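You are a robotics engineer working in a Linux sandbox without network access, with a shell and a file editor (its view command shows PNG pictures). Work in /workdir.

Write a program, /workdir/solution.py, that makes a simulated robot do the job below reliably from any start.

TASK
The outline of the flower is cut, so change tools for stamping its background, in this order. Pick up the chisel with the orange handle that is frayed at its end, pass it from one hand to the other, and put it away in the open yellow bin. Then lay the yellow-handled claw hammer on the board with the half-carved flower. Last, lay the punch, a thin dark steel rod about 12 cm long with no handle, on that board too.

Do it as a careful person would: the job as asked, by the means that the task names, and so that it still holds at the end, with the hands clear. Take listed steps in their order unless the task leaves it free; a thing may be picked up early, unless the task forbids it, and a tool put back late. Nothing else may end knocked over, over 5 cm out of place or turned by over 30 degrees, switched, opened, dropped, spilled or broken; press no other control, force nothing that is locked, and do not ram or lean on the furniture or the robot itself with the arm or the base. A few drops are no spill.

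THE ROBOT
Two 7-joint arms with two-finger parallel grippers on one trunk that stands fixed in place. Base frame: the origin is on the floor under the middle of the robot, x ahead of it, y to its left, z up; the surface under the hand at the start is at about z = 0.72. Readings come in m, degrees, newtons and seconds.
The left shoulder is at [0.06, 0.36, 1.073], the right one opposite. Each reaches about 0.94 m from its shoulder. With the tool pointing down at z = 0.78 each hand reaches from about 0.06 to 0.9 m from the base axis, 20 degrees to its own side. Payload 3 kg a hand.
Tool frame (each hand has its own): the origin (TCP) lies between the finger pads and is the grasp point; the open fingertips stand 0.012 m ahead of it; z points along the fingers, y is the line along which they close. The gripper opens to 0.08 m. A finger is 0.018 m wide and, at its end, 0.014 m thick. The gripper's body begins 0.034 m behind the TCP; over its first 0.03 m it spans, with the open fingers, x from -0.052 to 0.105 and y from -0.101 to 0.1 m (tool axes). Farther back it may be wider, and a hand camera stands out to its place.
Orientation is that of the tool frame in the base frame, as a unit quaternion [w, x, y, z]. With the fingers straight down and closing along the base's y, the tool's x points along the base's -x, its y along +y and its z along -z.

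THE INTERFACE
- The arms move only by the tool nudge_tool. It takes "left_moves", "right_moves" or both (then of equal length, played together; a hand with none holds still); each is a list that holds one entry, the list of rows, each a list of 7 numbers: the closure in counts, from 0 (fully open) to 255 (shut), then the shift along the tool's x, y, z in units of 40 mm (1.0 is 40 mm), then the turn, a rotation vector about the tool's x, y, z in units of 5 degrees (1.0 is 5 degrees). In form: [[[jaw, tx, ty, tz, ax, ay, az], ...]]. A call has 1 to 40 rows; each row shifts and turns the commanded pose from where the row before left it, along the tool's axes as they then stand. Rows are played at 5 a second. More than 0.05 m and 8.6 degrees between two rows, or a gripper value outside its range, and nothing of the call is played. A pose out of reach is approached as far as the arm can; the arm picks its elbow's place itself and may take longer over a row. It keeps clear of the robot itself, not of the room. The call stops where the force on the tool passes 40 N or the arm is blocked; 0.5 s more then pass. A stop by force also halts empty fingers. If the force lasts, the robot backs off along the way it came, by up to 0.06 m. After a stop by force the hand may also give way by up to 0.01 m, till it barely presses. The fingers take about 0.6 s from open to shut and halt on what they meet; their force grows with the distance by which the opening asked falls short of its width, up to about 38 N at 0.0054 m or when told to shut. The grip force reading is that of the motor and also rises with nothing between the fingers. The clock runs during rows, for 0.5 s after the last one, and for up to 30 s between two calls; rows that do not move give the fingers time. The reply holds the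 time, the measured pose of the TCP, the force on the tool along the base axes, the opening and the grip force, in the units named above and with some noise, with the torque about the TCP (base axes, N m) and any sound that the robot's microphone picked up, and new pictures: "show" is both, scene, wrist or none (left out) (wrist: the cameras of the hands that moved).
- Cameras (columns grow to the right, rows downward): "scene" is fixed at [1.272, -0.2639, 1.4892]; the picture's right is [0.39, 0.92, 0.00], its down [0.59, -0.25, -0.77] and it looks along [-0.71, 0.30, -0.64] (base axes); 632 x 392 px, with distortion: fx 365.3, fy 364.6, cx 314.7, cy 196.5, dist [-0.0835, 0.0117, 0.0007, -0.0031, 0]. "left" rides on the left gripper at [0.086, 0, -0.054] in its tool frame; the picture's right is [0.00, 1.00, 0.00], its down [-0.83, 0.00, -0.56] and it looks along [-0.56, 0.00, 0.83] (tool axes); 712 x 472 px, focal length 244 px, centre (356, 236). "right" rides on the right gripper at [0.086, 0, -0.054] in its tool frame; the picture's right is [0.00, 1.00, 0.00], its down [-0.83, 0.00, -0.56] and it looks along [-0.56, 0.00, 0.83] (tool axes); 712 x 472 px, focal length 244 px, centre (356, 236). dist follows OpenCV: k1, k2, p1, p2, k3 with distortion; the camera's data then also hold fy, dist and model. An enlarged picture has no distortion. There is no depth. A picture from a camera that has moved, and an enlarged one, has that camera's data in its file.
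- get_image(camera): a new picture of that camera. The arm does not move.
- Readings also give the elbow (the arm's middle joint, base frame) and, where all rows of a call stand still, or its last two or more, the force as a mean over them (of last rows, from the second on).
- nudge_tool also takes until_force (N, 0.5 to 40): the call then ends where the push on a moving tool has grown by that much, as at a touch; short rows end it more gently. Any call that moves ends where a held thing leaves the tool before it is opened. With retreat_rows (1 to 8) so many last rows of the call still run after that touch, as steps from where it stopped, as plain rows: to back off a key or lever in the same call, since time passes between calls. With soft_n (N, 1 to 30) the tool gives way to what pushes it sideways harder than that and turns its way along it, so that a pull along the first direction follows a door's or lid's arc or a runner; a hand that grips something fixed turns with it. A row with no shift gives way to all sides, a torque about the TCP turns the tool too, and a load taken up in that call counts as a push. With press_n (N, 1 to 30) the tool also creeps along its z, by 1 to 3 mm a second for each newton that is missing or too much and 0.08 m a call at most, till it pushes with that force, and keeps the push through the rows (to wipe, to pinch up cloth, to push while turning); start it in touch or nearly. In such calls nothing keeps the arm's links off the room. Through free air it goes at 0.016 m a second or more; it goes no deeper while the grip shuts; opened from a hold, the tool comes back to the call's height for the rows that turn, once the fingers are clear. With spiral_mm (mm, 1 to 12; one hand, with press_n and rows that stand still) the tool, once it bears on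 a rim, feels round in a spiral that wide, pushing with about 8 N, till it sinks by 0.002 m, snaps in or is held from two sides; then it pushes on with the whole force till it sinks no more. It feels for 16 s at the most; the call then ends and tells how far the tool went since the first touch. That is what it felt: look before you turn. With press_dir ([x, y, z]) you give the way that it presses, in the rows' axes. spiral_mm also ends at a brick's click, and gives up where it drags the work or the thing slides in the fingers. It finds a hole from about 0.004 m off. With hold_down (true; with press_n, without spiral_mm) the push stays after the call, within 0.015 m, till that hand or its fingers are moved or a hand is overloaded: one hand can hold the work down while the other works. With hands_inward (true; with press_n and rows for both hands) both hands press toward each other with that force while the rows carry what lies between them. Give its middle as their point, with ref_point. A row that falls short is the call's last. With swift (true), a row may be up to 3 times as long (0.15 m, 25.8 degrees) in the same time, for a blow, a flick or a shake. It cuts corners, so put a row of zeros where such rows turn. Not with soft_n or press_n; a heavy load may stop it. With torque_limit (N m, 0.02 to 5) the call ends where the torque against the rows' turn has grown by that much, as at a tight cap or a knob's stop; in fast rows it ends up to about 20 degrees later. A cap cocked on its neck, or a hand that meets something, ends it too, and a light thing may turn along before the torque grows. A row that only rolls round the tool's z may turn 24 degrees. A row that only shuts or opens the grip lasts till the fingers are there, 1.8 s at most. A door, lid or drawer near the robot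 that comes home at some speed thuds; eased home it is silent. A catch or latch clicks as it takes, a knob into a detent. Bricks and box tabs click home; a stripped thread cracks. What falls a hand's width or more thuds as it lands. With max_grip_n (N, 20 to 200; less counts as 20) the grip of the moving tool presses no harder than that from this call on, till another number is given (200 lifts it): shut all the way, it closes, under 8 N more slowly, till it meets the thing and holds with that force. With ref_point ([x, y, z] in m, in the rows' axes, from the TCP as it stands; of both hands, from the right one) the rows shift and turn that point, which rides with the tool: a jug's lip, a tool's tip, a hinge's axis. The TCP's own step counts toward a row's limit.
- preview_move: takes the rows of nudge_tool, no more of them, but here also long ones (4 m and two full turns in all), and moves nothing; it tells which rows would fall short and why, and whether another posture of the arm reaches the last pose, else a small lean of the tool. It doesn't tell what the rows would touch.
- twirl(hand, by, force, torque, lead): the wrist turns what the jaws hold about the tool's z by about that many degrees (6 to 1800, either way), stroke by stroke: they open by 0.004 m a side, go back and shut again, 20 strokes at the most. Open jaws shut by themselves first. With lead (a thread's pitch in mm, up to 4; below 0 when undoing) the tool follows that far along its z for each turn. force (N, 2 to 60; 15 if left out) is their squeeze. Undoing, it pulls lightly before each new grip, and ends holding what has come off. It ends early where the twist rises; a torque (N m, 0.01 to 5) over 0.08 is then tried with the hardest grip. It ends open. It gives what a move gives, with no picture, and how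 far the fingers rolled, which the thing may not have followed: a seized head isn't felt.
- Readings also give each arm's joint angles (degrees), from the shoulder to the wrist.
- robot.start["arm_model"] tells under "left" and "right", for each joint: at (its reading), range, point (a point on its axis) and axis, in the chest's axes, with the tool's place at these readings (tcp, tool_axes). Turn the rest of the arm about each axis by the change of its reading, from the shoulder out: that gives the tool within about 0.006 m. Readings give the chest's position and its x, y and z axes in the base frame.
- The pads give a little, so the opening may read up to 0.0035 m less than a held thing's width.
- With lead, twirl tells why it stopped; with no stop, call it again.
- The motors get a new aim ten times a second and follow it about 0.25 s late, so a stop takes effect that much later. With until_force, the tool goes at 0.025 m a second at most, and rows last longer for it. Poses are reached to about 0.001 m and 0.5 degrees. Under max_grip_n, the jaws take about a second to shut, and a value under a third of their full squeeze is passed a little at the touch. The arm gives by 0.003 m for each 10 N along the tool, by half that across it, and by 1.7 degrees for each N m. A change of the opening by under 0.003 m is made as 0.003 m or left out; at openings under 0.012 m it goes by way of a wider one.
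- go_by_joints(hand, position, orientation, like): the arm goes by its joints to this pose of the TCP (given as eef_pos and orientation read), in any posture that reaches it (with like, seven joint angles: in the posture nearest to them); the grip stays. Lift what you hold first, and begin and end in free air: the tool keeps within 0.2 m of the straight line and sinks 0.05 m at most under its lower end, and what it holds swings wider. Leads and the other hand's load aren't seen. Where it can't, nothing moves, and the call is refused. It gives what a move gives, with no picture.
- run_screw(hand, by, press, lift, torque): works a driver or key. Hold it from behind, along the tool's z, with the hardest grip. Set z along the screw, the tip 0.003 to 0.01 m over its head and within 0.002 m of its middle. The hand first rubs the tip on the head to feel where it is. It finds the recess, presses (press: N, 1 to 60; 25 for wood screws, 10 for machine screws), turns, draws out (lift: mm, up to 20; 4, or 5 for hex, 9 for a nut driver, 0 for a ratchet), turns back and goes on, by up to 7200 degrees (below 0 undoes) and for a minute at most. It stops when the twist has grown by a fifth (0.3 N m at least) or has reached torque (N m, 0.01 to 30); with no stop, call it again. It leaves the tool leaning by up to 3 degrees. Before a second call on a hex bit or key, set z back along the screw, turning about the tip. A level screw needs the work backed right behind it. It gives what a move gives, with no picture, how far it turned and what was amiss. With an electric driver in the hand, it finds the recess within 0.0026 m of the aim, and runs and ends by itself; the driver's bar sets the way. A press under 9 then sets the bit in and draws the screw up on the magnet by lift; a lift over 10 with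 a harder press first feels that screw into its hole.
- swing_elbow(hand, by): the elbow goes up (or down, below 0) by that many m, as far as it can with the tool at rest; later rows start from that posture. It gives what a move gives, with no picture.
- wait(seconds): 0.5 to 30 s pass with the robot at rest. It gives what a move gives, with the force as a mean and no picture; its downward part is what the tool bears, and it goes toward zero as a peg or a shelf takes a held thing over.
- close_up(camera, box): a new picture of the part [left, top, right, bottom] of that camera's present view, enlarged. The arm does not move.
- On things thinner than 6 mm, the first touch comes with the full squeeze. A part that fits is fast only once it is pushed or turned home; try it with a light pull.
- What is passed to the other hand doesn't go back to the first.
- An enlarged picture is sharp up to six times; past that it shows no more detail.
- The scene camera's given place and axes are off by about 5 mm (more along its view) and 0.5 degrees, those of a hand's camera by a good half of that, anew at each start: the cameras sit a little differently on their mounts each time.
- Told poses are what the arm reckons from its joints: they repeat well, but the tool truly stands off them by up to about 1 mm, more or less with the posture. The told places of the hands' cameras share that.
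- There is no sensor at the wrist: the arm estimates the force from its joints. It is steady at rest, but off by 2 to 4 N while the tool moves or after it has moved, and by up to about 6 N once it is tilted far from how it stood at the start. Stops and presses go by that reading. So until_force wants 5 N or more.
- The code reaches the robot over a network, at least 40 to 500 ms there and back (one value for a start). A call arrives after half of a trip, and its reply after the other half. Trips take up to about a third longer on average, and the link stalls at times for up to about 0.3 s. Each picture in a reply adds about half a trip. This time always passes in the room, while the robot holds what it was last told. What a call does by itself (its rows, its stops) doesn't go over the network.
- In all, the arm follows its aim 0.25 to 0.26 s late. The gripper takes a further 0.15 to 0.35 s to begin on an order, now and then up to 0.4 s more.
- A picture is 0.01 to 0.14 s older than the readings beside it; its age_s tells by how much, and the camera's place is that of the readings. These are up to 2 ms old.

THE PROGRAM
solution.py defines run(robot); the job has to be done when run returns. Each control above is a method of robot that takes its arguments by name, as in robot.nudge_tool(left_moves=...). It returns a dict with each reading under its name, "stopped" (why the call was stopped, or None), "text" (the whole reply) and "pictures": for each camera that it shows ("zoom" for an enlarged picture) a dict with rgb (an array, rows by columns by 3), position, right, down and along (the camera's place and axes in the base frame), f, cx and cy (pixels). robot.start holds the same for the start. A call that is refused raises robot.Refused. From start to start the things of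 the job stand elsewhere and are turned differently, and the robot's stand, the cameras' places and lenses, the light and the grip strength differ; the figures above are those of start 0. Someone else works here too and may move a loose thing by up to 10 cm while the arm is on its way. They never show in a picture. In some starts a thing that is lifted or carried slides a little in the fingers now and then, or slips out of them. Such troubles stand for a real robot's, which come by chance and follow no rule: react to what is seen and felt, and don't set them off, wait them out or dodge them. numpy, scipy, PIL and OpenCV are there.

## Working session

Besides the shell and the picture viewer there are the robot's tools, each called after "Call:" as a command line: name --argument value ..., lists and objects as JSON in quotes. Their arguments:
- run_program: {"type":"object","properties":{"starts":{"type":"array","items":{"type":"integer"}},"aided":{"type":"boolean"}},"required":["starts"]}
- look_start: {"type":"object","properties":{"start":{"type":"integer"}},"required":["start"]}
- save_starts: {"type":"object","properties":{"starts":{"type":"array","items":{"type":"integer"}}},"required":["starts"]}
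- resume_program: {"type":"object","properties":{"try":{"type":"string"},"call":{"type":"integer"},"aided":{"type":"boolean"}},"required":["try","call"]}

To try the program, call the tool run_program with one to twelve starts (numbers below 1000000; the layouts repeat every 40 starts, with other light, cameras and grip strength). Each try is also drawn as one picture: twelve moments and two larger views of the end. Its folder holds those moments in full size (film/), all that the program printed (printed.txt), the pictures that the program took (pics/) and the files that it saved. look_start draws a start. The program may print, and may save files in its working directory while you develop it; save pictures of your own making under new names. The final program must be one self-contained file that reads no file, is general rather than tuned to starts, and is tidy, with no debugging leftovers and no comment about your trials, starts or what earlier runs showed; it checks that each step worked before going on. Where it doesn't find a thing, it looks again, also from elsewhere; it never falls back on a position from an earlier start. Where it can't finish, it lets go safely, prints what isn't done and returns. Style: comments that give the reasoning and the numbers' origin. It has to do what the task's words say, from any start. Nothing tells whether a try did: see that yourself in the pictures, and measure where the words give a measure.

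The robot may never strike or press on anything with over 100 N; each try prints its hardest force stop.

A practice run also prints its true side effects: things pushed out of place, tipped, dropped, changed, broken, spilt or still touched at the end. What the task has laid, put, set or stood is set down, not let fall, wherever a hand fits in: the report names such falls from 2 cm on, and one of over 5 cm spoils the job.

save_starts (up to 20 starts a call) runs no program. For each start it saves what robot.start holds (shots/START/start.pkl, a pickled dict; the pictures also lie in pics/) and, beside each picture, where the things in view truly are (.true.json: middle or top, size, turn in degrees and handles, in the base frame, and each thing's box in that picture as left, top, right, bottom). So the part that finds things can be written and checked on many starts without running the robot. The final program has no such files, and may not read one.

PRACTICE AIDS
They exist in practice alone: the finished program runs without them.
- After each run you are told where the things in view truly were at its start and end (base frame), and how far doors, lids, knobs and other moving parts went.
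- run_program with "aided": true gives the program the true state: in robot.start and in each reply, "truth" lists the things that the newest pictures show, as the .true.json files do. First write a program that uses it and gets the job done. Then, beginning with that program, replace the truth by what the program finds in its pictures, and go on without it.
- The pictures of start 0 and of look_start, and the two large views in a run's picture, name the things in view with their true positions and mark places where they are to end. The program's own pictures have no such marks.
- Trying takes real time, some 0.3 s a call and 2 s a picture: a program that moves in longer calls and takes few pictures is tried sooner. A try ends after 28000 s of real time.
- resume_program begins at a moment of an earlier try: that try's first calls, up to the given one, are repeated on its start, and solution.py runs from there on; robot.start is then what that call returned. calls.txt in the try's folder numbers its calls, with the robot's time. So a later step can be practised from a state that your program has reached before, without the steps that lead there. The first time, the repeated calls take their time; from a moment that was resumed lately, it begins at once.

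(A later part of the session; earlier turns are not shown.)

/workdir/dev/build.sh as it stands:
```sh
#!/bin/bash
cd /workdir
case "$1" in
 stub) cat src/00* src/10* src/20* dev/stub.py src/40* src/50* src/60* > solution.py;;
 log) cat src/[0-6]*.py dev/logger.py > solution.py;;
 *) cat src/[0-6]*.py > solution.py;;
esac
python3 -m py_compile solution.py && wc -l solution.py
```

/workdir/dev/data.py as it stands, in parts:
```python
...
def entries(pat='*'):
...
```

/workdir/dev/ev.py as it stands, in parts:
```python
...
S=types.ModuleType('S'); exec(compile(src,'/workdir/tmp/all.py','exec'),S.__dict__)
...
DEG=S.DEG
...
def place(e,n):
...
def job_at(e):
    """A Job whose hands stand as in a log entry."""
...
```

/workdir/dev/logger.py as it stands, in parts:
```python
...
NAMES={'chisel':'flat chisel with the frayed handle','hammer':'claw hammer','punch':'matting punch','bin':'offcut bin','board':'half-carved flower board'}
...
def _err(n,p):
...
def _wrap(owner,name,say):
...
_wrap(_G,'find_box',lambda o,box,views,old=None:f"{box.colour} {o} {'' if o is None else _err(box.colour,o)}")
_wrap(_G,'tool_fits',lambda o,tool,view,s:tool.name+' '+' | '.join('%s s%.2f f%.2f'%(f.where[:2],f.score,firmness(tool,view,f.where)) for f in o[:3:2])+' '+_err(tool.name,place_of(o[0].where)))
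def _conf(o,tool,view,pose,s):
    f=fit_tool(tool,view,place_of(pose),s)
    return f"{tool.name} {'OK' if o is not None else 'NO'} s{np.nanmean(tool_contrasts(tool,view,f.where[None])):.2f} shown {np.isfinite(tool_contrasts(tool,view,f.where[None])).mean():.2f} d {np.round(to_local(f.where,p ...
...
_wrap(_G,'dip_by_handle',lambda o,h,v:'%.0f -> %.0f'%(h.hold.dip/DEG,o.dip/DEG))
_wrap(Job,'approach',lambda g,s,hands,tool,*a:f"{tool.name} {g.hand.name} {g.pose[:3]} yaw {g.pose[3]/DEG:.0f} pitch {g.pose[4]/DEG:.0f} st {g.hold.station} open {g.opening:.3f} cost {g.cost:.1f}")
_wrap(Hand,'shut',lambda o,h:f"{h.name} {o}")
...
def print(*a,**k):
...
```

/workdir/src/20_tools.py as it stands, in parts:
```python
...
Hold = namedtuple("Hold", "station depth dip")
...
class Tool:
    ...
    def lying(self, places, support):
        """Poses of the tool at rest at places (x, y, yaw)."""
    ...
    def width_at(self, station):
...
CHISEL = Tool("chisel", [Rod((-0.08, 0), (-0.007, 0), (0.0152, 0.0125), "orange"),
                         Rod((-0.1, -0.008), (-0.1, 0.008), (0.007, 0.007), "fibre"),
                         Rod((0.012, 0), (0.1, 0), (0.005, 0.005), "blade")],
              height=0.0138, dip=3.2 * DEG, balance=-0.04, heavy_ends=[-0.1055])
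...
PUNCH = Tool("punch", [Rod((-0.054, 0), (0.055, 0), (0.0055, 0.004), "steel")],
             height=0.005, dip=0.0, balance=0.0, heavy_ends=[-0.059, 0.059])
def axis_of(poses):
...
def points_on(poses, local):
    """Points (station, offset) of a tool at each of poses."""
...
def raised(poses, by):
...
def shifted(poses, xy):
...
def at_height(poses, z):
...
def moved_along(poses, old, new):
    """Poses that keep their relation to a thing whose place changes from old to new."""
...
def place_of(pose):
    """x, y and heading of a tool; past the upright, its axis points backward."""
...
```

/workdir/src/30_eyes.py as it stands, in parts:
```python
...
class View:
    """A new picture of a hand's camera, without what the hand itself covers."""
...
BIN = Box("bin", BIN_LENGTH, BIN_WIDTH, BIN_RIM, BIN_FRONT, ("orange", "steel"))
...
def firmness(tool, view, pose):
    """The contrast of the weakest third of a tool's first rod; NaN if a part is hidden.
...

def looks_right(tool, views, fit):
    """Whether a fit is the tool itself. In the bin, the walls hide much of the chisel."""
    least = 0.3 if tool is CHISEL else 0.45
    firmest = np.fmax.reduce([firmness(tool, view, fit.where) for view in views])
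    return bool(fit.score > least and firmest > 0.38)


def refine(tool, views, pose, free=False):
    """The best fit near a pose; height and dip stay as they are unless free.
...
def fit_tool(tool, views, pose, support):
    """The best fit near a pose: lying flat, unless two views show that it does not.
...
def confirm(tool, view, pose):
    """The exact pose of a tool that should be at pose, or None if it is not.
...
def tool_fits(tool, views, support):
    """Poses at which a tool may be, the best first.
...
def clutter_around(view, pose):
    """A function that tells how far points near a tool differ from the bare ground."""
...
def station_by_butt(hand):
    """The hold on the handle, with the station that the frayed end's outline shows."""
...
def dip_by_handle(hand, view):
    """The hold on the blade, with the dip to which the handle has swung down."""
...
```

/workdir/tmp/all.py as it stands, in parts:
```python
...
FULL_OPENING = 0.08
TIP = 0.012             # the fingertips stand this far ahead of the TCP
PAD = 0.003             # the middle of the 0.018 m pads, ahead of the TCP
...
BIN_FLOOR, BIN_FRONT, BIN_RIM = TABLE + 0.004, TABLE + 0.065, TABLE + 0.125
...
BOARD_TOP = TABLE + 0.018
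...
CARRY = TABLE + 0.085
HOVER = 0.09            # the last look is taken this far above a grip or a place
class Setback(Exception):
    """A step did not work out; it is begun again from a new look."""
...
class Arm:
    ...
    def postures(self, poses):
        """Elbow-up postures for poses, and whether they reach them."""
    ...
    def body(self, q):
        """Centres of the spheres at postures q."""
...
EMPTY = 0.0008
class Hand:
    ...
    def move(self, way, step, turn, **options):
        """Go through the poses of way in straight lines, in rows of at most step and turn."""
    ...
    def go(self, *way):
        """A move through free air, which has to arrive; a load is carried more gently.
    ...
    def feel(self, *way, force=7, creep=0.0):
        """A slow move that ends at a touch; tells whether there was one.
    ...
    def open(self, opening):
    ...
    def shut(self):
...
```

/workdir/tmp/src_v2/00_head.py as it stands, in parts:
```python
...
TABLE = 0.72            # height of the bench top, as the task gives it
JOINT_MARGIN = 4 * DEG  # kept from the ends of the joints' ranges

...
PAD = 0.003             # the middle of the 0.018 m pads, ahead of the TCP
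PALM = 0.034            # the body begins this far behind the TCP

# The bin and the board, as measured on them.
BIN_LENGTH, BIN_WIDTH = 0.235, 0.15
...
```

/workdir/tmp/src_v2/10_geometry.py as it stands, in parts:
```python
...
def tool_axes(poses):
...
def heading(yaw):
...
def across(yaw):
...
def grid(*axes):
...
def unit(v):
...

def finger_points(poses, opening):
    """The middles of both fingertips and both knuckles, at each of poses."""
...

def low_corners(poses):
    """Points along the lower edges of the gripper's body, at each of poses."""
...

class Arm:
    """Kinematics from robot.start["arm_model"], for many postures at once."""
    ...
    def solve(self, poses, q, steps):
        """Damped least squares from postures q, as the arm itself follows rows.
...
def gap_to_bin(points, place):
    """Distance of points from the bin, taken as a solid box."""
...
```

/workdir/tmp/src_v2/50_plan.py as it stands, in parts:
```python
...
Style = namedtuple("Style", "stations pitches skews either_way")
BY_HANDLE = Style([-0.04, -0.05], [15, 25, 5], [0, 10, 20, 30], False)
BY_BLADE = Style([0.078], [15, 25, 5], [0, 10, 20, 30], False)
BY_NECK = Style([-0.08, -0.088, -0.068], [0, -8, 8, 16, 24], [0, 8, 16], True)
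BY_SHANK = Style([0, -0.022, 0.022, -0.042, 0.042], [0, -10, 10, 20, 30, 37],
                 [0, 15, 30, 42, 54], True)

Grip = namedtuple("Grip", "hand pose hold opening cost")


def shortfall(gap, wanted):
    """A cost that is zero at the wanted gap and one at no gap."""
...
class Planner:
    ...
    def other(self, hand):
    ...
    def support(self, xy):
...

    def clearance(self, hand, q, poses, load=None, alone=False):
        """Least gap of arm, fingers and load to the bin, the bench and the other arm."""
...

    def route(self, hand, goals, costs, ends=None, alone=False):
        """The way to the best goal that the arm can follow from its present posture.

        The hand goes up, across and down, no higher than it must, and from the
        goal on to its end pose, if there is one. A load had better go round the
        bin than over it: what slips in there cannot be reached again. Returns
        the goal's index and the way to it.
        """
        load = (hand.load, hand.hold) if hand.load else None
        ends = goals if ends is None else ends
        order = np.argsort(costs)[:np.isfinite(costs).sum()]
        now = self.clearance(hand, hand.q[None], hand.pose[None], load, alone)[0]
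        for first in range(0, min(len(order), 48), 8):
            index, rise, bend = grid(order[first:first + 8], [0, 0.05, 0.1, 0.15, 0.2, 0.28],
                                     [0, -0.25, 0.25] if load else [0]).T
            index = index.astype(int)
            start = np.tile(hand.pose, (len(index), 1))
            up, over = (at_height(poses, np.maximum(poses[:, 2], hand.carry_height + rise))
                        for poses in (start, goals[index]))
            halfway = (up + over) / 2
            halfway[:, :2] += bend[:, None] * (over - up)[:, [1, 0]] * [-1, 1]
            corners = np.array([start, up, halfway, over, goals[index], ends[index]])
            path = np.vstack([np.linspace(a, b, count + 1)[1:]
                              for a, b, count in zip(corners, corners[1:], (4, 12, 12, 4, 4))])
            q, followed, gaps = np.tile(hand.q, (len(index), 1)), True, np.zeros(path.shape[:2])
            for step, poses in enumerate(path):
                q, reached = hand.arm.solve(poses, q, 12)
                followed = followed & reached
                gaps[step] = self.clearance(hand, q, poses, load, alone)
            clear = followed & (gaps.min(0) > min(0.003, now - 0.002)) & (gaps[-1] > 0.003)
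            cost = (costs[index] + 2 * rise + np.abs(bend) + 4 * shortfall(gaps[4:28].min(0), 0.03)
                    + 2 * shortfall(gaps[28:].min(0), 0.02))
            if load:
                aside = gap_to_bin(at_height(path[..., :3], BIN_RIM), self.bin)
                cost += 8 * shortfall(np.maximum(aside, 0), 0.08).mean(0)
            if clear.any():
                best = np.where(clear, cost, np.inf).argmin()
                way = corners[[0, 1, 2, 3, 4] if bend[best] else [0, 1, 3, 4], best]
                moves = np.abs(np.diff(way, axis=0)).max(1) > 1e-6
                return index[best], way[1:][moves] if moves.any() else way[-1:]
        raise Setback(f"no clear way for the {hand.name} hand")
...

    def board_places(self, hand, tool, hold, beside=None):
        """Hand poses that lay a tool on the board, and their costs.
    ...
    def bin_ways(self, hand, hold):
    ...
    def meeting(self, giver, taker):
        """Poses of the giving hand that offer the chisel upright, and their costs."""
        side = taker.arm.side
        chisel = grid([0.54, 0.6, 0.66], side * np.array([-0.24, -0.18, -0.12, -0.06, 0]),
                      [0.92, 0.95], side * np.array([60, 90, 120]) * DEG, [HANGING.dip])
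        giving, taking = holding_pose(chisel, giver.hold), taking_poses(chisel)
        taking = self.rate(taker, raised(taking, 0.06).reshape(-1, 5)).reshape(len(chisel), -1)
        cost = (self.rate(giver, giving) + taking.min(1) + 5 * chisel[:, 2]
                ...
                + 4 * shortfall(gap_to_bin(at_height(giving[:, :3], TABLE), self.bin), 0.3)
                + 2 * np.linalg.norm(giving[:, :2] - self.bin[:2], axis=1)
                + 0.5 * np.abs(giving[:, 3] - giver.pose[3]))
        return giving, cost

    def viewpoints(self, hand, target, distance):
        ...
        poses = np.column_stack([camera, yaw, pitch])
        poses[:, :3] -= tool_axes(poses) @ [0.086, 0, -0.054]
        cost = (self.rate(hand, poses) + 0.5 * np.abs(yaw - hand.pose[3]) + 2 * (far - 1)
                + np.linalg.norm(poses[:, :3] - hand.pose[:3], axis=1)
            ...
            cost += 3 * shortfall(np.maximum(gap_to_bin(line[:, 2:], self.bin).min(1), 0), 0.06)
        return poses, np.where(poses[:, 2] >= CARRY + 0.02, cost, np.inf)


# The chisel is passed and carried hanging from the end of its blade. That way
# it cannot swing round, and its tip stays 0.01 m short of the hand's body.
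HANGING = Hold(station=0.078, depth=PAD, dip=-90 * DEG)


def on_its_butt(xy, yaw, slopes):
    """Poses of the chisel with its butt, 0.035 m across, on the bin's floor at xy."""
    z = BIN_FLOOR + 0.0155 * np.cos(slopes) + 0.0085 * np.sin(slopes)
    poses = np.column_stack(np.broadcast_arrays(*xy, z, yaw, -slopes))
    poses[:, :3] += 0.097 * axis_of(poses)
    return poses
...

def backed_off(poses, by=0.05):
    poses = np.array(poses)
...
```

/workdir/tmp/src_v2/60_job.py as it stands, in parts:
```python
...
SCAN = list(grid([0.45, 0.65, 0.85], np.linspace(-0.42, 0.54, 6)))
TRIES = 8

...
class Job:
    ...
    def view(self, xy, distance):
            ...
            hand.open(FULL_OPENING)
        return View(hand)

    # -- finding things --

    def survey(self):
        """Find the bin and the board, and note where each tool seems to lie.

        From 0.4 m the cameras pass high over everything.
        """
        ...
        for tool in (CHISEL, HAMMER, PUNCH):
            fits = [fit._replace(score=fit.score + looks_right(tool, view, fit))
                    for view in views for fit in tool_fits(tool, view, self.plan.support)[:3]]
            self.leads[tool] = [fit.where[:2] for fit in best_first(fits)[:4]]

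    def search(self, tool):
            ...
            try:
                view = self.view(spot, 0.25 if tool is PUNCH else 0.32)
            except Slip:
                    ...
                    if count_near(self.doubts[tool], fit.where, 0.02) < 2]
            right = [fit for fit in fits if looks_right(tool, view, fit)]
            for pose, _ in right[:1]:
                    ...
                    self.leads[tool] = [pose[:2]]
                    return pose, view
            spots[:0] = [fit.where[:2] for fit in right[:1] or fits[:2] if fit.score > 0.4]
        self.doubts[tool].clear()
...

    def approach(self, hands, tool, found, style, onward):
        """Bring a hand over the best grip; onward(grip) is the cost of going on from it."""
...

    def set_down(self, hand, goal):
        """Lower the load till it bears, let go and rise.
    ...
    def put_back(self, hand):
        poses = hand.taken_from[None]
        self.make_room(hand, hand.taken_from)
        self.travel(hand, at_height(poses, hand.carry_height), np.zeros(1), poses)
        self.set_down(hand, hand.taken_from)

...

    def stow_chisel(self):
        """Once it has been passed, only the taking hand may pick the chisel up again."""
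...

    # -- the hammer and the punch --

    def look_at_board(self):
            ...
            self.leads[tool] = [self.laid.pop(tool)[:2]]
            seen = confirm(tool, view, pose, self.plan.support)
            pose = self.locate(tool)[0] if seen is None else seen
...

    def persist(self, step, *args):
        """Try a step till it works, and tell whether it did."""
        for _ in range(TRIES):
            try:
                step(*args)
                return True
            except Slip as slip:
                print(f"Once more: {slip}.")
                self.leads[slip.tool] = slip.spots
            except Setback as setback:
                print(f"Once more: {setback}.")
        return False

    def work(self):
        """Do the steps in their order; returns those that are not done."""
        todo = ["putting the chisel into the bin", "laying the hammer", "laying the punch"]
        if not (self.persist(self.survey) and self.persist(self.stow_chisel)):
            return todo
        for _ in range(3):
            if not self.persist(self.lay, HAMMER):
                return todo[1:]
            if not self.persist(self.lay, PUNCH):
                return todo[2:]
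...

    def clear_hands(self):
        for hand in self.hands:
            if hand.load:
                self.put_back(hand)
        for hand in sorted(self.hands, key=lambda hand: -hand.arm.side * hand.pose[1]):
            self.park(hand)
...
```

```bash
cd /workdir && cat > dev/ed.py <<'E'
def sub(p,*pairs):
    s=open(p).read()
    for a,b in zip(pairs[::2],pairs[1::2]):
        assert s.count(a)==1,(p,s.count(a),a)
        s=s.replace(a,b)
    open(p,'w').write(s)
def cut(p,a,b,new):
    s=open(p).read(); assert s.count(a)==1,(a,s.count(a)); i=s.index(a); j=s.index(b,i) if b else len(s)
    open(p,'w').write(s[:i]+new+s[j:])
E
python3 - <<'E'
import sys; sys.path.insert(0,'dev')
from ed import *
cut('src/30_eyes.py','def looks_right(','def refine(','''def looks_right(tool, views, fit):
    """Whether a fit is the tool itself; things like it stay under 0.4 in one of the two."""
    firmest = np.fmax.reduce([firmness(tool, view, fit.where) for view in views])
    return bool(fit.score > 0.45 and firmest > 0.38)


''')
sub('src/10_geometry.py','''def low_corners(poses):''','''def fingertip_corners(poses, opening):
    """The corners of both fingertips, with 0.003 m to spare, at each of poses."""
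    half = np.broadcast_to(opening, poses.shape[:-1])[..., None] / 2
    x, side, y = grid([-0.012, 0.012], [-1, 1], [-0.003, 0.017]).T
    local = np.stack(np.broadcast_arrays(x, side * (half + y), TIP), -1)
    return poses[..., None, :3] + local @ np.swapaxes(tool_axes(poses), -1, -2)


def low_corners(poses):''')
p='src/50_plan.py'
sub(p,'BY_BLADE = Style([0.078], [15, 25, 5], [0, 10, 20, 30], False)','BY_BLADE = Style([0.078], [15, 25, 5, -8], [0, 10, 20, 30, 42], False)',
'BY_HANDLE = Style([-0.04, -0.05], [15, 25, 5], [0, 10, 20, 30], False)','BY_HANDLE = Style([-0.04, -0.05], [15, 25, 5], [0, 10, 20, 30, 42], False)',
'[0, -10, 10, 20, 30, 37],','[0, -10, 10, -20, 20, 30, 37],',
'Grip = namedtuple("Grip", "hand pose hold opening cost")\n','''Grip = namedtuple("Grip", "hand pose hold opening cost")
Drag = namedtuple("Drag", "hand pose shift cost")
''',
'''def shortfall(gap, wanted):''','''def deepest(width):
    """The most depth at which a round thing is still pinched, rather than squeezed out.

    The fingertips then meet it 0.4 of its radius, or 24 degrees, above its middle.
    """
    return TIP + 0.2 * width


def shortfall(gap, wanted):''')
cut(p,'    def route(','    def board_places(','''    def route(self, hand, goals, costs, ends=None, alone=False):
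        """The way to the best goal that the arm can follow from its present posture.

        The hand goes up, across and down, no higher than it must, and from the
        goal on to its end pose, if there is one. A load had better go round the
        bin than over it: what slips in there cannot be reached again. Far out,
        a leaning hand cannot turn all round; it is then drawn in to 0.5 m from
        the shoulder and turned there, upright. Returns the goal's index and the way.
        """
        load = (hand.load, hand.hold) if hand.load else None
        ends = goals if ends is None else ends
        order = np.argsort(costs)[:np.isfinite(costs).sum()]
        now = self.clearance(hand, hand.q[None], hand.pose[None], load, alone)[0]
        for first, drawn_in in grid(range(0, min(len(order), 48), 8), [0, 1]):
            index, rise, bend = grid(order[first:first + 8], [0, 0.05, 0.1, 0.15, 0.2, 0.28],
                                     [0, -0.25, 0.25] if load else [0]).T
            index = index.astype(int)
            start = np.tile(hand.pose, (len(index), 1))
            up, over = (at_height(poses, np.maximum(poses[:, 2], hand.carry_height + rise))
                        for poses in (start, goals[index]))
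            halfway = shifted((up + over) / 2, bend[:, None] * (over - up)[:, [1, 0]] * [-1, 1])
            between = [halfway.copy(), halfway.copy()]
            if drawn_in:
                shoulder = hand.arm.shoulder[:2]
                for poses, beside in zip(between, (up, over)):
                    poses[:, :2] = shoulder + 0.5 * unit(halfway[:, :2] - shoulder)
                    poses[:, 3:] = beside[:, 3:] * [1, 0]
            corners = np.array([start, up, *between, over, goals[index], ends[index]])
            counts = (4, 12, 12 * drawn_in, 12, 4, 4)
            path = np.vstack([np.linspace(a, b, count + 1)[1:]
                              for a, b, count in zip(corners, corners[1:], counts)])
            q, followed, gaps = np.tile(hand.q, (len(index), 1)), True, np.zeros(path.shape[:2])
            for step, poses in enumerate(path):
                q, reached = hand.arm.solve(poses, q, 12)
                followed = followed & reached
                gaps[step] = self.clearance(hand, q, poses, load, alone)
            clear = followed & (gaps.min(0) > min(0.003, now - 0.002)) & (gaps[-1] > 0.003)
            cost = (costs[index] + 2 * rise + np.abs(bend) + 4 * shortfall(gaps[4:-8].min(0), 0.03)
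                    + 2 * shortfall(gaps[-8:].min(0), 0.02))
            if load:
                aside = gap_to_bin(at_height(path[..., :3], BIN_RIM), self.bin)
                cost += 8 * shortfall(np.maximum(aside, 0), 0.08).mean(0)
            if clear.any():
                best = np.where(clear, cost, np.inf).argmin()
                way = corners[range(6) if bend[best] or drawn_in else [0, 1, 4, 5], best]
                moves = np.abs(np.diff(way, axis=0)).max(1) > 1e-6
                return index[best], way[1:][moves] if moves.any() else way[-1:]
        raise Setback(f"no clear way for the {hand.name} hand")

    def grips(self, hand, tool, pose, style, clutter):
        """All the ways for a hand to take a tool that is at pose, the best first.

        0.012 m of play on either side covers the camera's error several times;
        where there is no room for that, half of it has to do.
        """
        skews = np.unique(np.outer([-1, 1], style.skews)) * DEG
        station, pitch, skew, turns, play = grid(
            style.stations, np.array(style.pitches) * DEG, skews,
            np.arange(-2, 2, 1 if style.either_way else 2), [0.012, 0.006]).T
        yaw = (pose[3] + skew) % (2 * np.pi) + turns * np.pi
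        yaw = np.where(yaw > 2 * np.pi, yaw - 4 * np.pi, yaw)
        width = np.array([tool.width_at(s) for s in station])
        opening = (width + 2 * play) / np.cos(skew) + 0.018 * np.abs(np.tan(skew))
        opening = np.minimum(opening, FULL_OPENING)
        on_axis = np.column_stack([pose[:3] + station[:, None] * axis_of(pose), yaw, pitch])
        # The pads' middle goes on the axis, unless a fingertip's lower corner
        # would then come within 0.002 m of what is under it.
        ground = self.support(fingertip_corners(on_axis, opening)).max(1)
        least = (ground + 0.002 + 0.008 * np.abs(np.sin(pitch)) - on_axis[:, 2]) / np.cos(pitch)
        depth = np.maximum(PAD, least + TIP)
        poses = backed_off(on_axis, depth[:, None])
        dip = np.where(turns % 2, np.pi - pose[4], pose[4]) - pitch
        cost = (self.rate(hand, poses) + 15 * np.abs(station - style.stations[0])
                + (skew / (30 * DEG)) ** 2 + 0.7 * (pitch / (25 * DEG) - style.pitches[0] / 25) ** 2
                + 0.1 * np.abs(yaw - hand.pose[3]) + 1.5 * (play < 0.012) + 4 * (depth > TIP + 0.002)
                + 3 * clutter(finger_points(poses, opening)[:, :2]).sum(1))
        cost[depth > deepest(width)] = np.inf
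        return [Grip(hand, poses[i], Hold(station[i], depth[i], dip[i]), opening[i], cost[i])
                for i in np.argsort(cost)[:np.isfinite(cost).sum()]]

    def drags(self, hand, tool, pose, shifts, shift_costs, clutter):
        """Ways to draw a tool along by a fingertip on its back, the best first.

        The open hand's farther finger reaches 0.047 m past any grip. Next to the
        board's edge, it is set on just one half of the back.
        """
        off, aside, yaw, pitch, side = grid(
            [0, -0.025, 0.025], [0, -0.007, 0.007], np.arange(-200, 201, 10) * DEG,
            np.array([0, -10, 10, -20, 20, 30]) * DEG, [-1, 1]).T
        back = points_on(pose, np.column_stack([tool.balance + off, aside]))
        poses = raised(np.column_stack([back, yaw, pitch]), tool.width_at(tool.balance) / 2)
        ground = poses[:, 2] - 0.002
        # A leaning fingertip touches with its lower edge.
        tip = np.column_stack([-0.008 * np.sign(pitch), side * (FULL_OPENING / 2 + 0.007)])
        poses[:, :3] -= np.einsum("nab,nb->na", tool_axes(poses), np.insert(tip, 2, TIP, 1))
        idle = finger_points(poses, FULL_OPENING)[np.arange(len(poses)), (side < 0).astype(int)]
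        cost = (self.rate(hand, poses) + 40 * np.abs(off) + 150 * np.abs(aside) + np.abs(pitch)
                + 0.1 * np.abs(yaw - hand.pose[3]) + 3 * clutter(idle))
        cost[self.support(fingertip_corners(poses, FULL_OPENING)).max(1) > ground] = np.inf
        index, shift = grid(np.argsort(cost)[:80], np.arange(len(shifts))).T
        ends = shifted(poses[index], shifts[shift])
        cost = cost[index] + shift_costs[shift] + self.rate(hand, ends)
        cost[self.support(fingertip_corners(ends, FULL_OPENING)).max(1) > ground[index]] = np.inf
        return [Drag(hand, poses[index[i]], shifts[shift[i]], cost[i])
                for i in np.argsort(cost)[:np.isfinite(cost).sum()]]

    def shifts(self, hands, tool, pose, style, clutter):
        """Shifts that may bring a tool to where one of hands can take it, and their costs.

        One that does not yet do so counts by how near it brings the tool to an arm.
        """
        far, angle = grid([0.05, 0.09], np.arange(8) * 45 * DEG + pose[3]).T
        shifts, costs = far[:, None] * heading(angle), []
        for shift in shifts:
            moved = shifted(pose, shift)
            swept = points_on(np.linspace(pose, moved, 6), tool.spheres)
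            blocked = (self.support(swept) > swept[..., 2]) | (gap_to_bin(swept, self.bin) < 0.005)
            cost = min(min([grip.cost for grip in self.grips(hand, tool, moved, style, clutter)]
                           + [20 + 30 * np.linalg.norm(moved[:2] - hand.arm.shoulder[:2])])
                       for hand in hands)
            costs.append(np.inf if blocked[1:].sum(1).max() > blocked[0].sum()
                         else cost + 10 * np.linalg.norm(shift) + 6 * clutter(swept[2:]).mean())
        return shifts, np.array(costs)

''')
sub(p,'''        chisel = grid([0.54, 0.6, 0.66], side''','''        chisel = grid([0.54, 0.6, 0.66, 0.72], side''',
'''        """Poses of the giving hand that offer the chisel upright, and their costs."""
''','''        """Poses of the giving hand that offer the chisel upright, and their costs.

        They lie low, away from the bin and past the board's middle, so that a chisel
        that slips stays on the bench and within reach.
        """
''',
'''                + 2 * np.linalg.norm(giving[:, :2] - self.bin[:2], axis=1)
''','''                + 2 * np.linalg.norm(giving[:, :2] - self.bin[:2], axis=1)
                + shortfall(giving[:, 0] - self.board[0], 0.08)
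''',
'''        return poses, np.where(poses[:, 2] >= CARRY + 0.02, cost, np.inf)
''','''        return poses, np.where(poses[:, 2] >= CARRY + 0.02, cost, np.inf)

    def side_steps(self, view, target):
        """Poses 0.08 m from that of a view, best across its picture and toward the target.

        The hand does not turn, so that errors of the camera's mount cancel in depth.
        """
        hand, turns = view.hand, np.arange(8) * 45 * DEG
        steps = 0.08 * across(hand.pose[3] + turns)
        poses = shifted(hand.pose, steps)
        return poses, (self.rate(hand, poses) + np.abs(np.sin(turns))
                       + 10 * np.linalg.norm(view.origin[:2] + steps - target, axis=1))
''',
'def backed_off(poses, by=0.05):','def backed_off(poses, by):')

p='src/60_job.py'
sub(p,'TRIES = 8','TRIES = 12',
'''            fits = [fit._replace(score=fit.score + looks_right(tool, view, fit))
                    for view in views for fit in tool_fits(tool, view, self.plan.support)[:3]]''',
'''            fits = [fit._replace(score=fit.score + looks_right(tool, [view], fit))
                    for view in views for fit in tool_fits(tool, [view], self.plan.support)[:3]]''',
'''        return View(hand)

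    # -- finding things --''','''        return View(hand)

    def two_views(self, xy, distance):
        first = self.view(xy, distance)
        self.travel(first.hand, *self.plan.side_steps(first, xy))
        return [first, View(first.hand)]

    # -- finding things --''',
'''                view = self.view(spot, 0.25 if''','''                views = self.two_views(spot, 0.25 if''',
'tool_fits(tool, view, self.plan.support)\n','tool_fits(tool, views, self.plan.support)\n',
'if looks_right(tool, view, fit)]','if looks_right(tool, views, fit)]',
'                    return pose, view\n','                    return pose, views[0]\n',
'            seen = confirm(tool, view, pose, self.plan.support)','            seen = confirm(tool, view, pose)')
cut(p,'    def approach(','    def set_down(','''    def hover(self, choices, height):
        """Bring a hand over the best grip or drag that it can get to, and return that one."""
        for options in sorted(filter(None, choices), key=lambda options: options[0].cost):
            hand, poses = options[0].hand, np.array([option.pose for option in options])
            self.make_room(hand, poses[0])
            try:
                index, way = self.plan.route(hand, raised(poses, height),
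                                             np.array([option.cost for option in options]), poses)
            except Setback:
                continue
            hand.open(getattr(options[index], "opening", FULL_OPENING))
            hand.go(*way)
            return options[index]
        return None

    def choices(self, hands, tool, found, style, onward):
        """For each hand its grips; onward(grip) is the cost of going on from one."""
        pose, view = found
        choices = []
        for hand in hands:
            later, grips = {}, []
            for grip in self.plan.grips(hand, tool, pose, style, clutter_around(view, pose)):
                if grip.hold not in later and len(later) < 8:
                    later[grip.hold] = onward(grip)
                if np.isfinite(later.get(grip.hold, np.inf)):
                    grips.append(grip._replace(cost=grip.cost + later[grip.hold]))
            choices.append(sorted(grips, key=lambda grip: grip.cost))
        return choices

    def draw_out(self, hands, tool, found, style):
        """Draw a tool that none of hands can take to a better place.

        0.003 m below the touch, the fingertip presses with 4 to 9 N.
        """
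        pose, view = found
        clutter = clutter_around(view, pose)
        shifts, costs = self.plan.shifts(hands, tool, pose, style, clutter)
        drag = self.hover([self.plan.drags(hand, tool, pose, shifts, costs, clutter)
                           for hand in self.hands], 0.03)
        if drag is None:
            raise Setback(f"no hand can get at the {tool.name}")
        hand = drag.hand
        touched = hand.feel(raised(drag.pose, -0.007), creep=0.014)
        if touched and hand.pose[2] < drag.pose[2] + 0.007:
            pressed = raised(hand.pose, -0.003)
            hand.feel(pressed, shifted(pressed, drag.shift), force=20)
            self.leads[tool] = [pose[:2] + drag.shift]
        else:
            hand.failed.append(drag.pose)
        hand.go(raised(hand.pose, 0.04))

    def pick(self, hands, tool, found, style, onward):
        """Take up a tool that was found, and return the hand that has it."""
        grip = self.hover(self.choices(hands, tool, found, style, onward), HOVER)
        if grip is None:
            self.draw_out(hands, tool, found, style)
            raise Setback(f"the {tool.name} lay where no hand could take it")
        hand, goal, pose = grip.hand, grip.pose, found[0]
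        for height in (HOVER, 0.04):
            if height < HOVER:
                hand.go(raised(goal, height))
            seen = confirm(tool, View(hand), pose)
            if seen is None:
                self.doubts[tool].append(pose)
                raise Setback(f"the {tool.name} is no longer where it was")
            if height == HOVER:
                goal, pose = moved_along(goal, place_of(pose), place_of(seen)), seen
        hold, expected = grip.hold, tool.width_at(grip.hold.station)
        if hand.feel(goal, creep=0.005):
            hold = hold._replace(depth=hold.depth + hand.pose[2] - goal[2])
            if hold.depth > deepest(expected):
                hand.failed.append(goal)
                raise Setback(f"the fingers came down on something by the {tool.name}")
            hand.go(raised(hand.pose, 0.0015))
        # The pads give by up to 0.0035 m, and a blade is 0.003 m or 0.012 m by how it lies.
        width = hand.shut()
        if width < EMPTY or abs(width - expected) > 0.008:
            hand.open(grip.opening)
            hand.failed.append(goal)
            self.doubts[tool].append(pose)
            raise Setback(f"the fingers missed the {tool.name}")
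        hand.load, hand.hold = tool, hold
        if self.in_bin(pose):
            hand.go(at_height(goal, hand.carry_height + BIN_RIM - BOARD_TOP))
        else:
            hand.taken_from = goal
            hand.go(at_height(goal, max(hand.carry_height, goal[2] + 0.03)))
        return hand

''')
cut(p,'    def stow_chisel(','    # -- the hammer and the punch --','''    def is_stowed(self, found):
        """Whether the chisel is in the bin, with no blade sticking out that could be taken."""
        pose, view = found
        return self.in_bin(pose) and not self.plan.grips(self.taker, CHISEL, pose, BY_BLADE,
                                                         clutter_around(view, pose))

    def stow_chisel(self):
        """Once it has been passed, only the taking hand may pick the chisel up again."""
        def into_bin(hand):
            return self.plan.bin_ways(hand, HANGING)[1].min()
        if not self.holder(CHISEL):
            found = self.locate(CHISEL)
            if not self.taker:
                giver = self.pick(self.hands, CHISEL, found, BY_HANDLE,
                                  lambda grip: into_bin(self.plan.other(grip.hand)))
                giver.hold = station_by_butt(giver)
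            elif self.is_stowed(found):
                return
            else:
                self.pick([self.taker], CHISEL, found, BY_BLADE, lambda grip: into_bin(grip.hand))
                self.taker.hold = dip_by_handle(self.taker, View(self.taker))
        if not self.taker:
            self.hand_over(self.holder(CHISEL))
        self.put_in_bin(self.taker)
        # The walls may hide it; it was felt on the floor, so it is in if it is nowhere else.
        found = self.search(CHISEL)
        if found:
            self.plan.bin = self.refit(BIN, found[1], self.plan.bin)
            if not self.is_stowed(found):
                raise Setback("the chisel is not inside the bin")

''')
cut(p,'    def persist(','    def work(','''    def persist(self, step, *args):
        """Try a step till it works, and tell whether it did.

        A grip that has led nowhere twice is given up for another one.
        """
        stuck = 0
        for _ in range(TRIES):
            try:
                if stuck >= 2:
                    stuck = 0
                    self.free_hands()
                step(*args)
                return True
            except Slip as slip:
                print(f"Once more: {slip}.")
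                self.leads[slip.tool] = slip.spots
            except Setback as setback:
                print(f"Once more: {setback}.")
            stuck = stuck + 1 if any(hand.load for hand in self.hands) else 0
        return False

''')
sub(p,'''    def clear_hands(self):
        for hand in self.hands:
            if hand.load:
                self.put_back(hand)
''','''    def free_hands(self):
        for hand in self.hands:
            if hand.load:
                self.put_back(hand)
                hand.failed.append(hand.taken_from)

    def clear_hands(self):
        self.free_hands()
''',
'''        self.make_room(hand, hand.taken_from)
''','''        self.make_room(hand, hand.taken_from)
        self.leads[hand.load] = [hand.taken_from[:2]]
''')

# logger
sub('dev/logger.py',
"lambda o,tool,view,s:tool.name+' '+' | '.join('%s s%.2f f%.2f'%(f.where[:2],f.score,firmness(tool,view,f.where)) for f in o[:3:2])+' '+_err(tool.name,place_of(o[0].where)))",
"lambda o,tool,views,s:len(views)>1 and tool.name+' '+' | '.join('%s dip %.0f s%.2f f%.2f'%(f.where[:3],f.where[4]/DEG,f.score,np.fmax.reduce([firmness(tool,v,f.where) for v in views])) for f in o[:3:2])+' '+_err(tool.name,place_of(o[0].where))+' true z %s'%(_T.get(NAMES[tool.name]) or {'centre':[0]})['centre'][-1])",
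"def _conf(o,tool,view,pose,s):\n    f=fit_tool(tool,view,place_of(pose),s)","def _conf(o,tool,view,pose):\n    f=refine(tool,[view],pose)",
'''_wrap(Job,'approach',lambda g,s,hands,tool,*a:f"{tool.name} {g.hand.name} {g.pose[:3]} yaw {g.pose[3]/DEG:.0f} pitch {g.pose[4]/DEG:.0f} st {g.hold.station} open {g.opening:.3f} cost {g.cost:.1f}")''',
'''_wrap(Job,'hover',lambda g,*a:'None' if g is None else f"{g.hand.name} {g.pose[:3]} yaw {g.pose[3]/DEG:.0f} pitch {g.pose[4]/DEG:.0f} cost {g.cost:.1f} "+(f"st {g.hold.station} depth {g.hold.depth:.4f} open {g.opening:.3f}" if isinstance(g,Grip) else f"DRAG {g.shift}"))''')
E
dev/build.sh log; cat > tmp/t.py <<'E'
import sys; sys.path.insert(0,'/workdir/dev')
from ev import *
E=list(entries('021_start76')); e=E[13]; job=job_at(e); h=job.hands[0]; h.load=S.HAMMER; h.hold=S.Hold(*E[14]['hands'][0]['hold'])
poses,costs=job.plan.board_places(h,S.HAMMER,h.hold); t0=time.time()
print(job.plan.route(h,S.at_height(poses,h.carry_height+.01),costs,poses),time.time()-t0)
E=list(entries('021_start67')); e=E[16]; job=job_at(e); v=view(e); pose=S.PUNCH.lying(place(e,'punch'),0.72); cl=S.clutter_around(v,pose)
t0=time.time(); sh,c=job.plan.shifts(job.hands,S.PUNCH,pose,S.BY_SHANK,cl); print(np.c_[sh,c],time.time()-t0)
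for h in job.hands:
    D=job.plan.drags(h,S.PUNCH,pose,sh,c,cl); print(len(D),[(d.pose,d.shift,d.cost) for d in D[:3]],time.time()-t0)
E
python3 tmp/t.py
```

```text
1766 solution.py
(np.int64(64), array([[ 0.82,  0.02,  0.99, -2.94,  0.42],
       [ 0.49,  0.11,  0.99, -2.94,  0.  ],
       [ 0.49,  0.11,  0.99,  1.41,  0.  ],
       [ 0.65, -0.09,  0.99,  1.41,  0.42],
       [ 0.65, -0.09,  0.85,  1.41,  0.42]])) 2.624255657196045
[[-0.01 -0.05 49.22]
 [ 0.03 -0.04 47.8 ]
 [ 0.05 -0.01 48.4 ]
 [ 0.04  0.03 47.99]
 [ 0.01  0.05 49.86]
 [-0.03  0.04  8.79]
 [-0.05  0.01  8.17]
 [-0.04 -0.03  7.8 ]
 [-0.02 -0.09 49.46]
 [ 0.05 -0.07 50.05]
 [ 0.09 -0.02 50.08]
 [ 0.07  0.05 49.41]
 [ 0.02  0.09 49.54]
 [-0.05  0.07  4.75]
 [-0.09  0.02  2.96]
 [-0.07 -0.05  7.02]] 14.995232820510864
1 [(array([ 0.89,  0.24,  0.74, -0.87, -0.35]), array([-0.01, -0.05]), np.float64(58.52809515342954))] 16.13119387626648
0 [] 17.21580696105957
```

```bash
cd /workdir && cat > tmp/t.py <<'E'
import sys; sys.path.insert(0,'/workdir/dev')
from ev import *
E=list(entries('021_start67')); e=E[16]; job=job_at(e); v=view(e); pose=S.PUNCH.lying(place(e,'punch'),0.72); cl=S.clutter_around(v,pose); h=job.hands[0]
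print(job.plan.bin,place(e,'bin'))
D=job.plan.drags(h,S.PUNCH,pose,np.zeros((1,2)),np.zeros(1),cl)
print(len(D))
for d in D[:8]:
    print(d.pose[:3],d.pose[3:]/DEG,d.cost)
    for far in (0,0.03,0.05,0.09):
        P=S.shifted(d.pose,far*S.heading(np.array([90,135,180,225,270])*DEG)); q,r=h.arm.postures(P); g=job.plan.clearance(h,q,P,None,True)
        gb=S.gap_to_bin(h.arm.body(q),job.plan.bin)-h.arm.spheres[:,3]
        print('   ',far,r*1,g*1000,gb.argmin(1))
print(h.arm.link_of, h.arm.spheres[:16,3])
E
python3 tmp/t.py
```

```text
[0.66 0.24 3.01] [ 0.66  0.24 -3.26]
2
[0.89 0.21 0.74] [-50. -20.] 9.674656314261838
    0 [1 1 1 1 1] [5.72 5.72 5.72 5.72 5.72] [50 50 50 50 50]
    0.03 [1 1 1 1 0] [  1.9  -18.02 -23.42 -12.6    7.47] [50 50 85 50 50]
    0.05 [1 1 1 1 0] [ -0.66 -26.31 -34.11 -24.22   7.28] [50 49 49 85 85]
    0.09 [1 1 1 1 0] [ -5.77 -51.44 -49.56 -48.65   4.3 ] [50 48 55 85 85]
[0.89 0.24 0.74] [-50. -20.] 9.709749926145655
    0 [1 1 1 1 1] [7.23 7.23 7.23 7.23 7.23] [50 50 50 50 50]
    0.03 [1 1 1 1 0] [  3.49 -16.43 -21.37 -11.     8.  ] [50 50 50 50 50]
    0.05 [1 1 1 1 0] [  0.94 -24.71 -34.72 -22.62   7.63] [50 49 49 85 50]
    0.09 [1 1 1 1 0] [ -3.94 -49.84 -55.25 -47.06   6.61] [50 48 51 85 85]
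[3 3 4 4 4 4 4 4 4 4 5 5 5 5 6 6 6 6 6 6 6 6 6 6 6 6 6 6 6 6 6 6 6 6 6 6 6 6 6 6 6 6 6 6 6 6 6 6 6 6 6 6 6 6 6 6 6 6 6 6 6 6 6 6 6 6 6 6 6 6 6 6 6 6 6 6 6 6 6 6 6 6 6 6 6 6 6 6 6] [0.06 0.06 0.06 0.06 0.05 0.04 0.04 0.05 0.05 0.05 0.05 0.05 0.05 0.05 0.05 0.01]
```

```bash
cd /workdir && python3 - <<'E'
import sys; sys.path.insert(0,'dev')
from ed import *
p='src/50_plan.py'
sub(p,'Drag = namedtuple("Drag", "hand pose shift cost")','Drag = namedtuple("Drag", "hand pose closing shift cost")',
'''        The open hand's farther finger reaches 0.047 m past any grip. Next to the
        board's edge, it is set on just one half of the back.
''','''        The open hand's farther finger reaches 0.047 m past any grip, and by closing
        it can draw 0.03 m where the hand has no room to move. Next to the board's
        edge, it is set on just one half of the back.
''',
'''        index, shift = grid(np.argsort(cost)[:80], np.arange(len(shifts))).T
        ends = shifted(poses[index], shifts[shift])
        cost = cost[index] + shift_costs[shift] + self.rate(hand, ends)
        cost[self.support(fingertip_corners(ends, FULL_OPENING)).max(1) > ground[index]] = np.inf
        return [Drag(hand, poses[index[i]], shifts[shift[i]], cost[i])
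''','''        index, shift, closes = grid(np.argsort(cost)[:60], np.arange(len(shifts)), [0, 1]).T
        closing = 0.03 * closes
        moves = shifts[shift] + (closing * side[index])[:, None] * across(yaw[index])
        ends = shifted(poses[index], moves)
        cost = cost[index] + shift_costs[shift] + self.rate(hand, ends) + closes
        cost[self.ground_under(ends, FULL_OPENING - 2 * closing) > ground[index]] = np.inf
        return [Drag(hand, poses[index[i]], closing[i], moves[i], cost[i])
''',
'cost[self.support(fingertip_corners(poses, FULL_OPENING)).max(1) > ground] = np.inf','cost[self.ground_under(poses, FULL_OPENING) > ground] = np.inf',
'ground = self.support(fingertip_corners(on_axis, opening)).max(1)','ground = self.ground_under(on_axis, opening)',
'''    def clearance(self''','''    def ground_under(self, poses, opening):
        """The highest support under the fingertips, with 0.003 m to spare all round."""
        half = np.broadcast_to(opening, len(poses))[:, None] / 2
        x, side, y = grid([-0.012, 0.012], [-1, 1], [-0.003, 0.017]).T
        return self.support(hand_points(poses, x, side * (half + y), TIP)).max(1)

    def clearance(self''',
'far, angle = grid([0.05, 0.09],','far, angle = grid([0.03, 0.06, 0.1],',
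'''        skews = np.unique(np.outer([-1, 1], style.skews)) * DEG
''','''        if np.linalg.norm(pose[:2] - hand.arm.shoulder[:2]) > REACH:
            return []
        skews = np.unique(np.outer([-1, 1], style.skews)) * DEG
''',
'''        tip = np.column_stack([-0.008 * np.sign(pitch), side * (FULL_OPENING / 2 + 0.007)])
        poses[:, :3] -= np.einsum("nab,nb->na", tool_axes(poses), np.insert(tip, 2, TIP, 1))
        idle = finger_points(poses, FULL_OPENING)[np.arange(len(poses)), (side < 0).astype(int)]
''','''        edge, finger = -0.008 * np.sign(pitch)[:, None], side[:, None] * (FULL_OPENING / 2 + 0.007)
        poses[:, :3] = hand_points(poses, -edge, -finger, -TIP)[:, 0]
        idle = hand_points(poses, 0, -finger, TIP)[:, 0]
''',
'''        poses[:, :3] -= tool_axes(poses) @ [0.086, 0, -0.054]
''','''        poses[:, :3] -= tool_axes(poses) @ CAMERA
''')
cut('src/10_geometry.py','def finger_points(','class Arm:','''def hand_points(poses, x, y, z):
    """Points given in the tool frame, at each of poses."""
    local = np.stack(np.broadcast_arrays(x, y, z), -1)
    return poses[..., None, :3] + local @ np.swapaxes(tool_axes(poses), -1, -2)


def finger_points(poses, opening):
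    """The middles of both fingertips and both knuckles, at each of poses."""
    half = np.broadcast_to(opening, poses.shape[:-1])[..., None] / 2
    y = (half + [0.007, 0.007, 0.017, 0.017]) * [-1, 1, -1, 1]
    return hand_points(poses, 0, y, [PAD, PAD, -0.022, -0.022])


def low_corners(poses):
    """Points along the lower edges of the gripper's body, at each of poses."""
    local = np.vstack([grid([-0.014, 0.014], np.linspace(-0.09, 0.09, 9), [-0.042]),
                       [[-0.044, 0, -0.052], [0.093, 0, -0.046]]])
    return hand_points(poses, *local.T)


''')
sub('src/00_head.py','''JOINT_MARGIN = ''','''REACH = 0.94            # from a shoulder, likewise
JOINT_MARGIN = ''','''PALM = 0.034            # the body begins this far behind the TCP
''','''PALM = 0.034            # the body begins this far behind the TCP
CAMERA = (0.086, 0, -0.054)
''')
sub('src/60_job.py','''            hand.feel(pressed, shifted(pressed, drag.shift), force=20)
            self.leads[tool] = [pose[:2] + drag.shift]
''','''            hand.feel(pressed, force=20)
            hand.open(FULL_OPENING - 2 * drag.closing)
            hand.feel(shifted(hand.pose, drag.shift), force=20)
''')
E
cat > tmp/t.py <<'E'
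import sys; sys.path.insert(0,'/workdir/dev')
from ev import *
E=list(entries('021_start67')); e=E[16]; job=job_at(e); v=view(e); pose=S.PUNCH.lying(place(e,'punch'),0.72); cl=lambda p:0*p[...,0]; h=job.hands[0]
for it in range(6):
    G=job.plan.grips(h,S.PUNCH,pose,S.BY_SHANK,cl)
    print(pose,len(G),G[:1] and (G[0].pose[:3],G[0].pose[3:]/DEG,G[0].cost))
    if G: break
    t0=time.time(); sh,c=job.plan.shifts(job.hands,S.PUNCH,pose,S.BY_SHANK,cl)
    D=job.plan.drags(h,S.PUNCH,pose,sh,c,cl); d=D[0]; print(len(D),d.pose[:3],d.pose[3:]/DEG,d.closing,d.shift,d.cost,time.time()-t0)
    side=np.sign(S.across(d.pose[3])@(pose[:2]-d.pose[:2]))
    pose=S.shifted(pose,0.8*(d.shift-d.closing*side*S.across(d.pose[3])))
E
python3 tmp/t.py
```

```text
[ 0.93  0.27  0.72 -1.76  0.  ] 0 []
4 [0.89 0.24 0.74] [-50. -20.] 0.0 [-0.01 -0.03] 55.67048478302845 11.099682331085205
[ 0.93  0.25  0.72 -1.76  0.  ] 0 []
7 [0.89 0.22 0.74] [-50. -20.] 0.03 [0.01 0.04] 56.2068815907736 10.461038827896118
[ 0.91  0.27  0.72 -1.76  0.  ] 0 []
197 [0.91 0.32 0.74] [-180.   20.] 0.0 [-0.06  0.08] 7.268978514800038 11.564997911453247
[ 0.87  0.33  0.72 -1.76  0.  ] 54 (array([0.87, 0.33, 0.74]), array([-131.,   10.]), np.float64(1.75936681610165))
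```

```bash
cd /workdir && python3 - <<'E'
import sys; sys.path.insert(0,'dev')
from ed import *
sub('src/50_plan.py','''        ends = shifted(poses[index], moves)
        cost = cost[index] + shift_costs[shift] + self.rate(hand, ends) + closes
''','''        moves[np.linalg.norm(moves, axis=1) < 0.015] = 0
        ends = shifted(poses[index], moves)
        cost = cost[index] + shift_costs[shift] + self.rate(hand, ends) + 0.3 * closes
''','[20 + 30 * np.linalg.norm(moved','[20 + 100 * np.linalg.norm(moved')
sub('src/60_job.py','''            hand.feel(shifted(hand.pose, drag.shift), force=20)
''','''            if drag.shift.any():
                hand.feel(shifted(hand.pose, drag.shift), force=20)
''')
sub('dev/logger.py','DRAG {g.shift}','DRAG {g.closing} {g.shift}')
E
python3 tmp/t.py; dev/build.sh log
```

```text
[ 0.93  0.27  0.72 -1.76  0.  ] 0 []
5 [0.89 0.21 0.74] [-50. -20.] 0.03 [0. 0.] 115.51169200263692 10.710075378417969
[ 0.91  0.26  0.72 -1.76  0.  ] 0 []
137 [0.91 0.3  0.74] [-180.   20.] 0.0 [-0.06  0.08] 8.542867670218868 12.05102801322937
[ 0.87  0.32  0.72 -1.76  0.  ] 48 (array([0.87, 0.32, 0.74]), array([-131.,   10.]), np.float64(1.786941197896684))
1779 solution.py
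```

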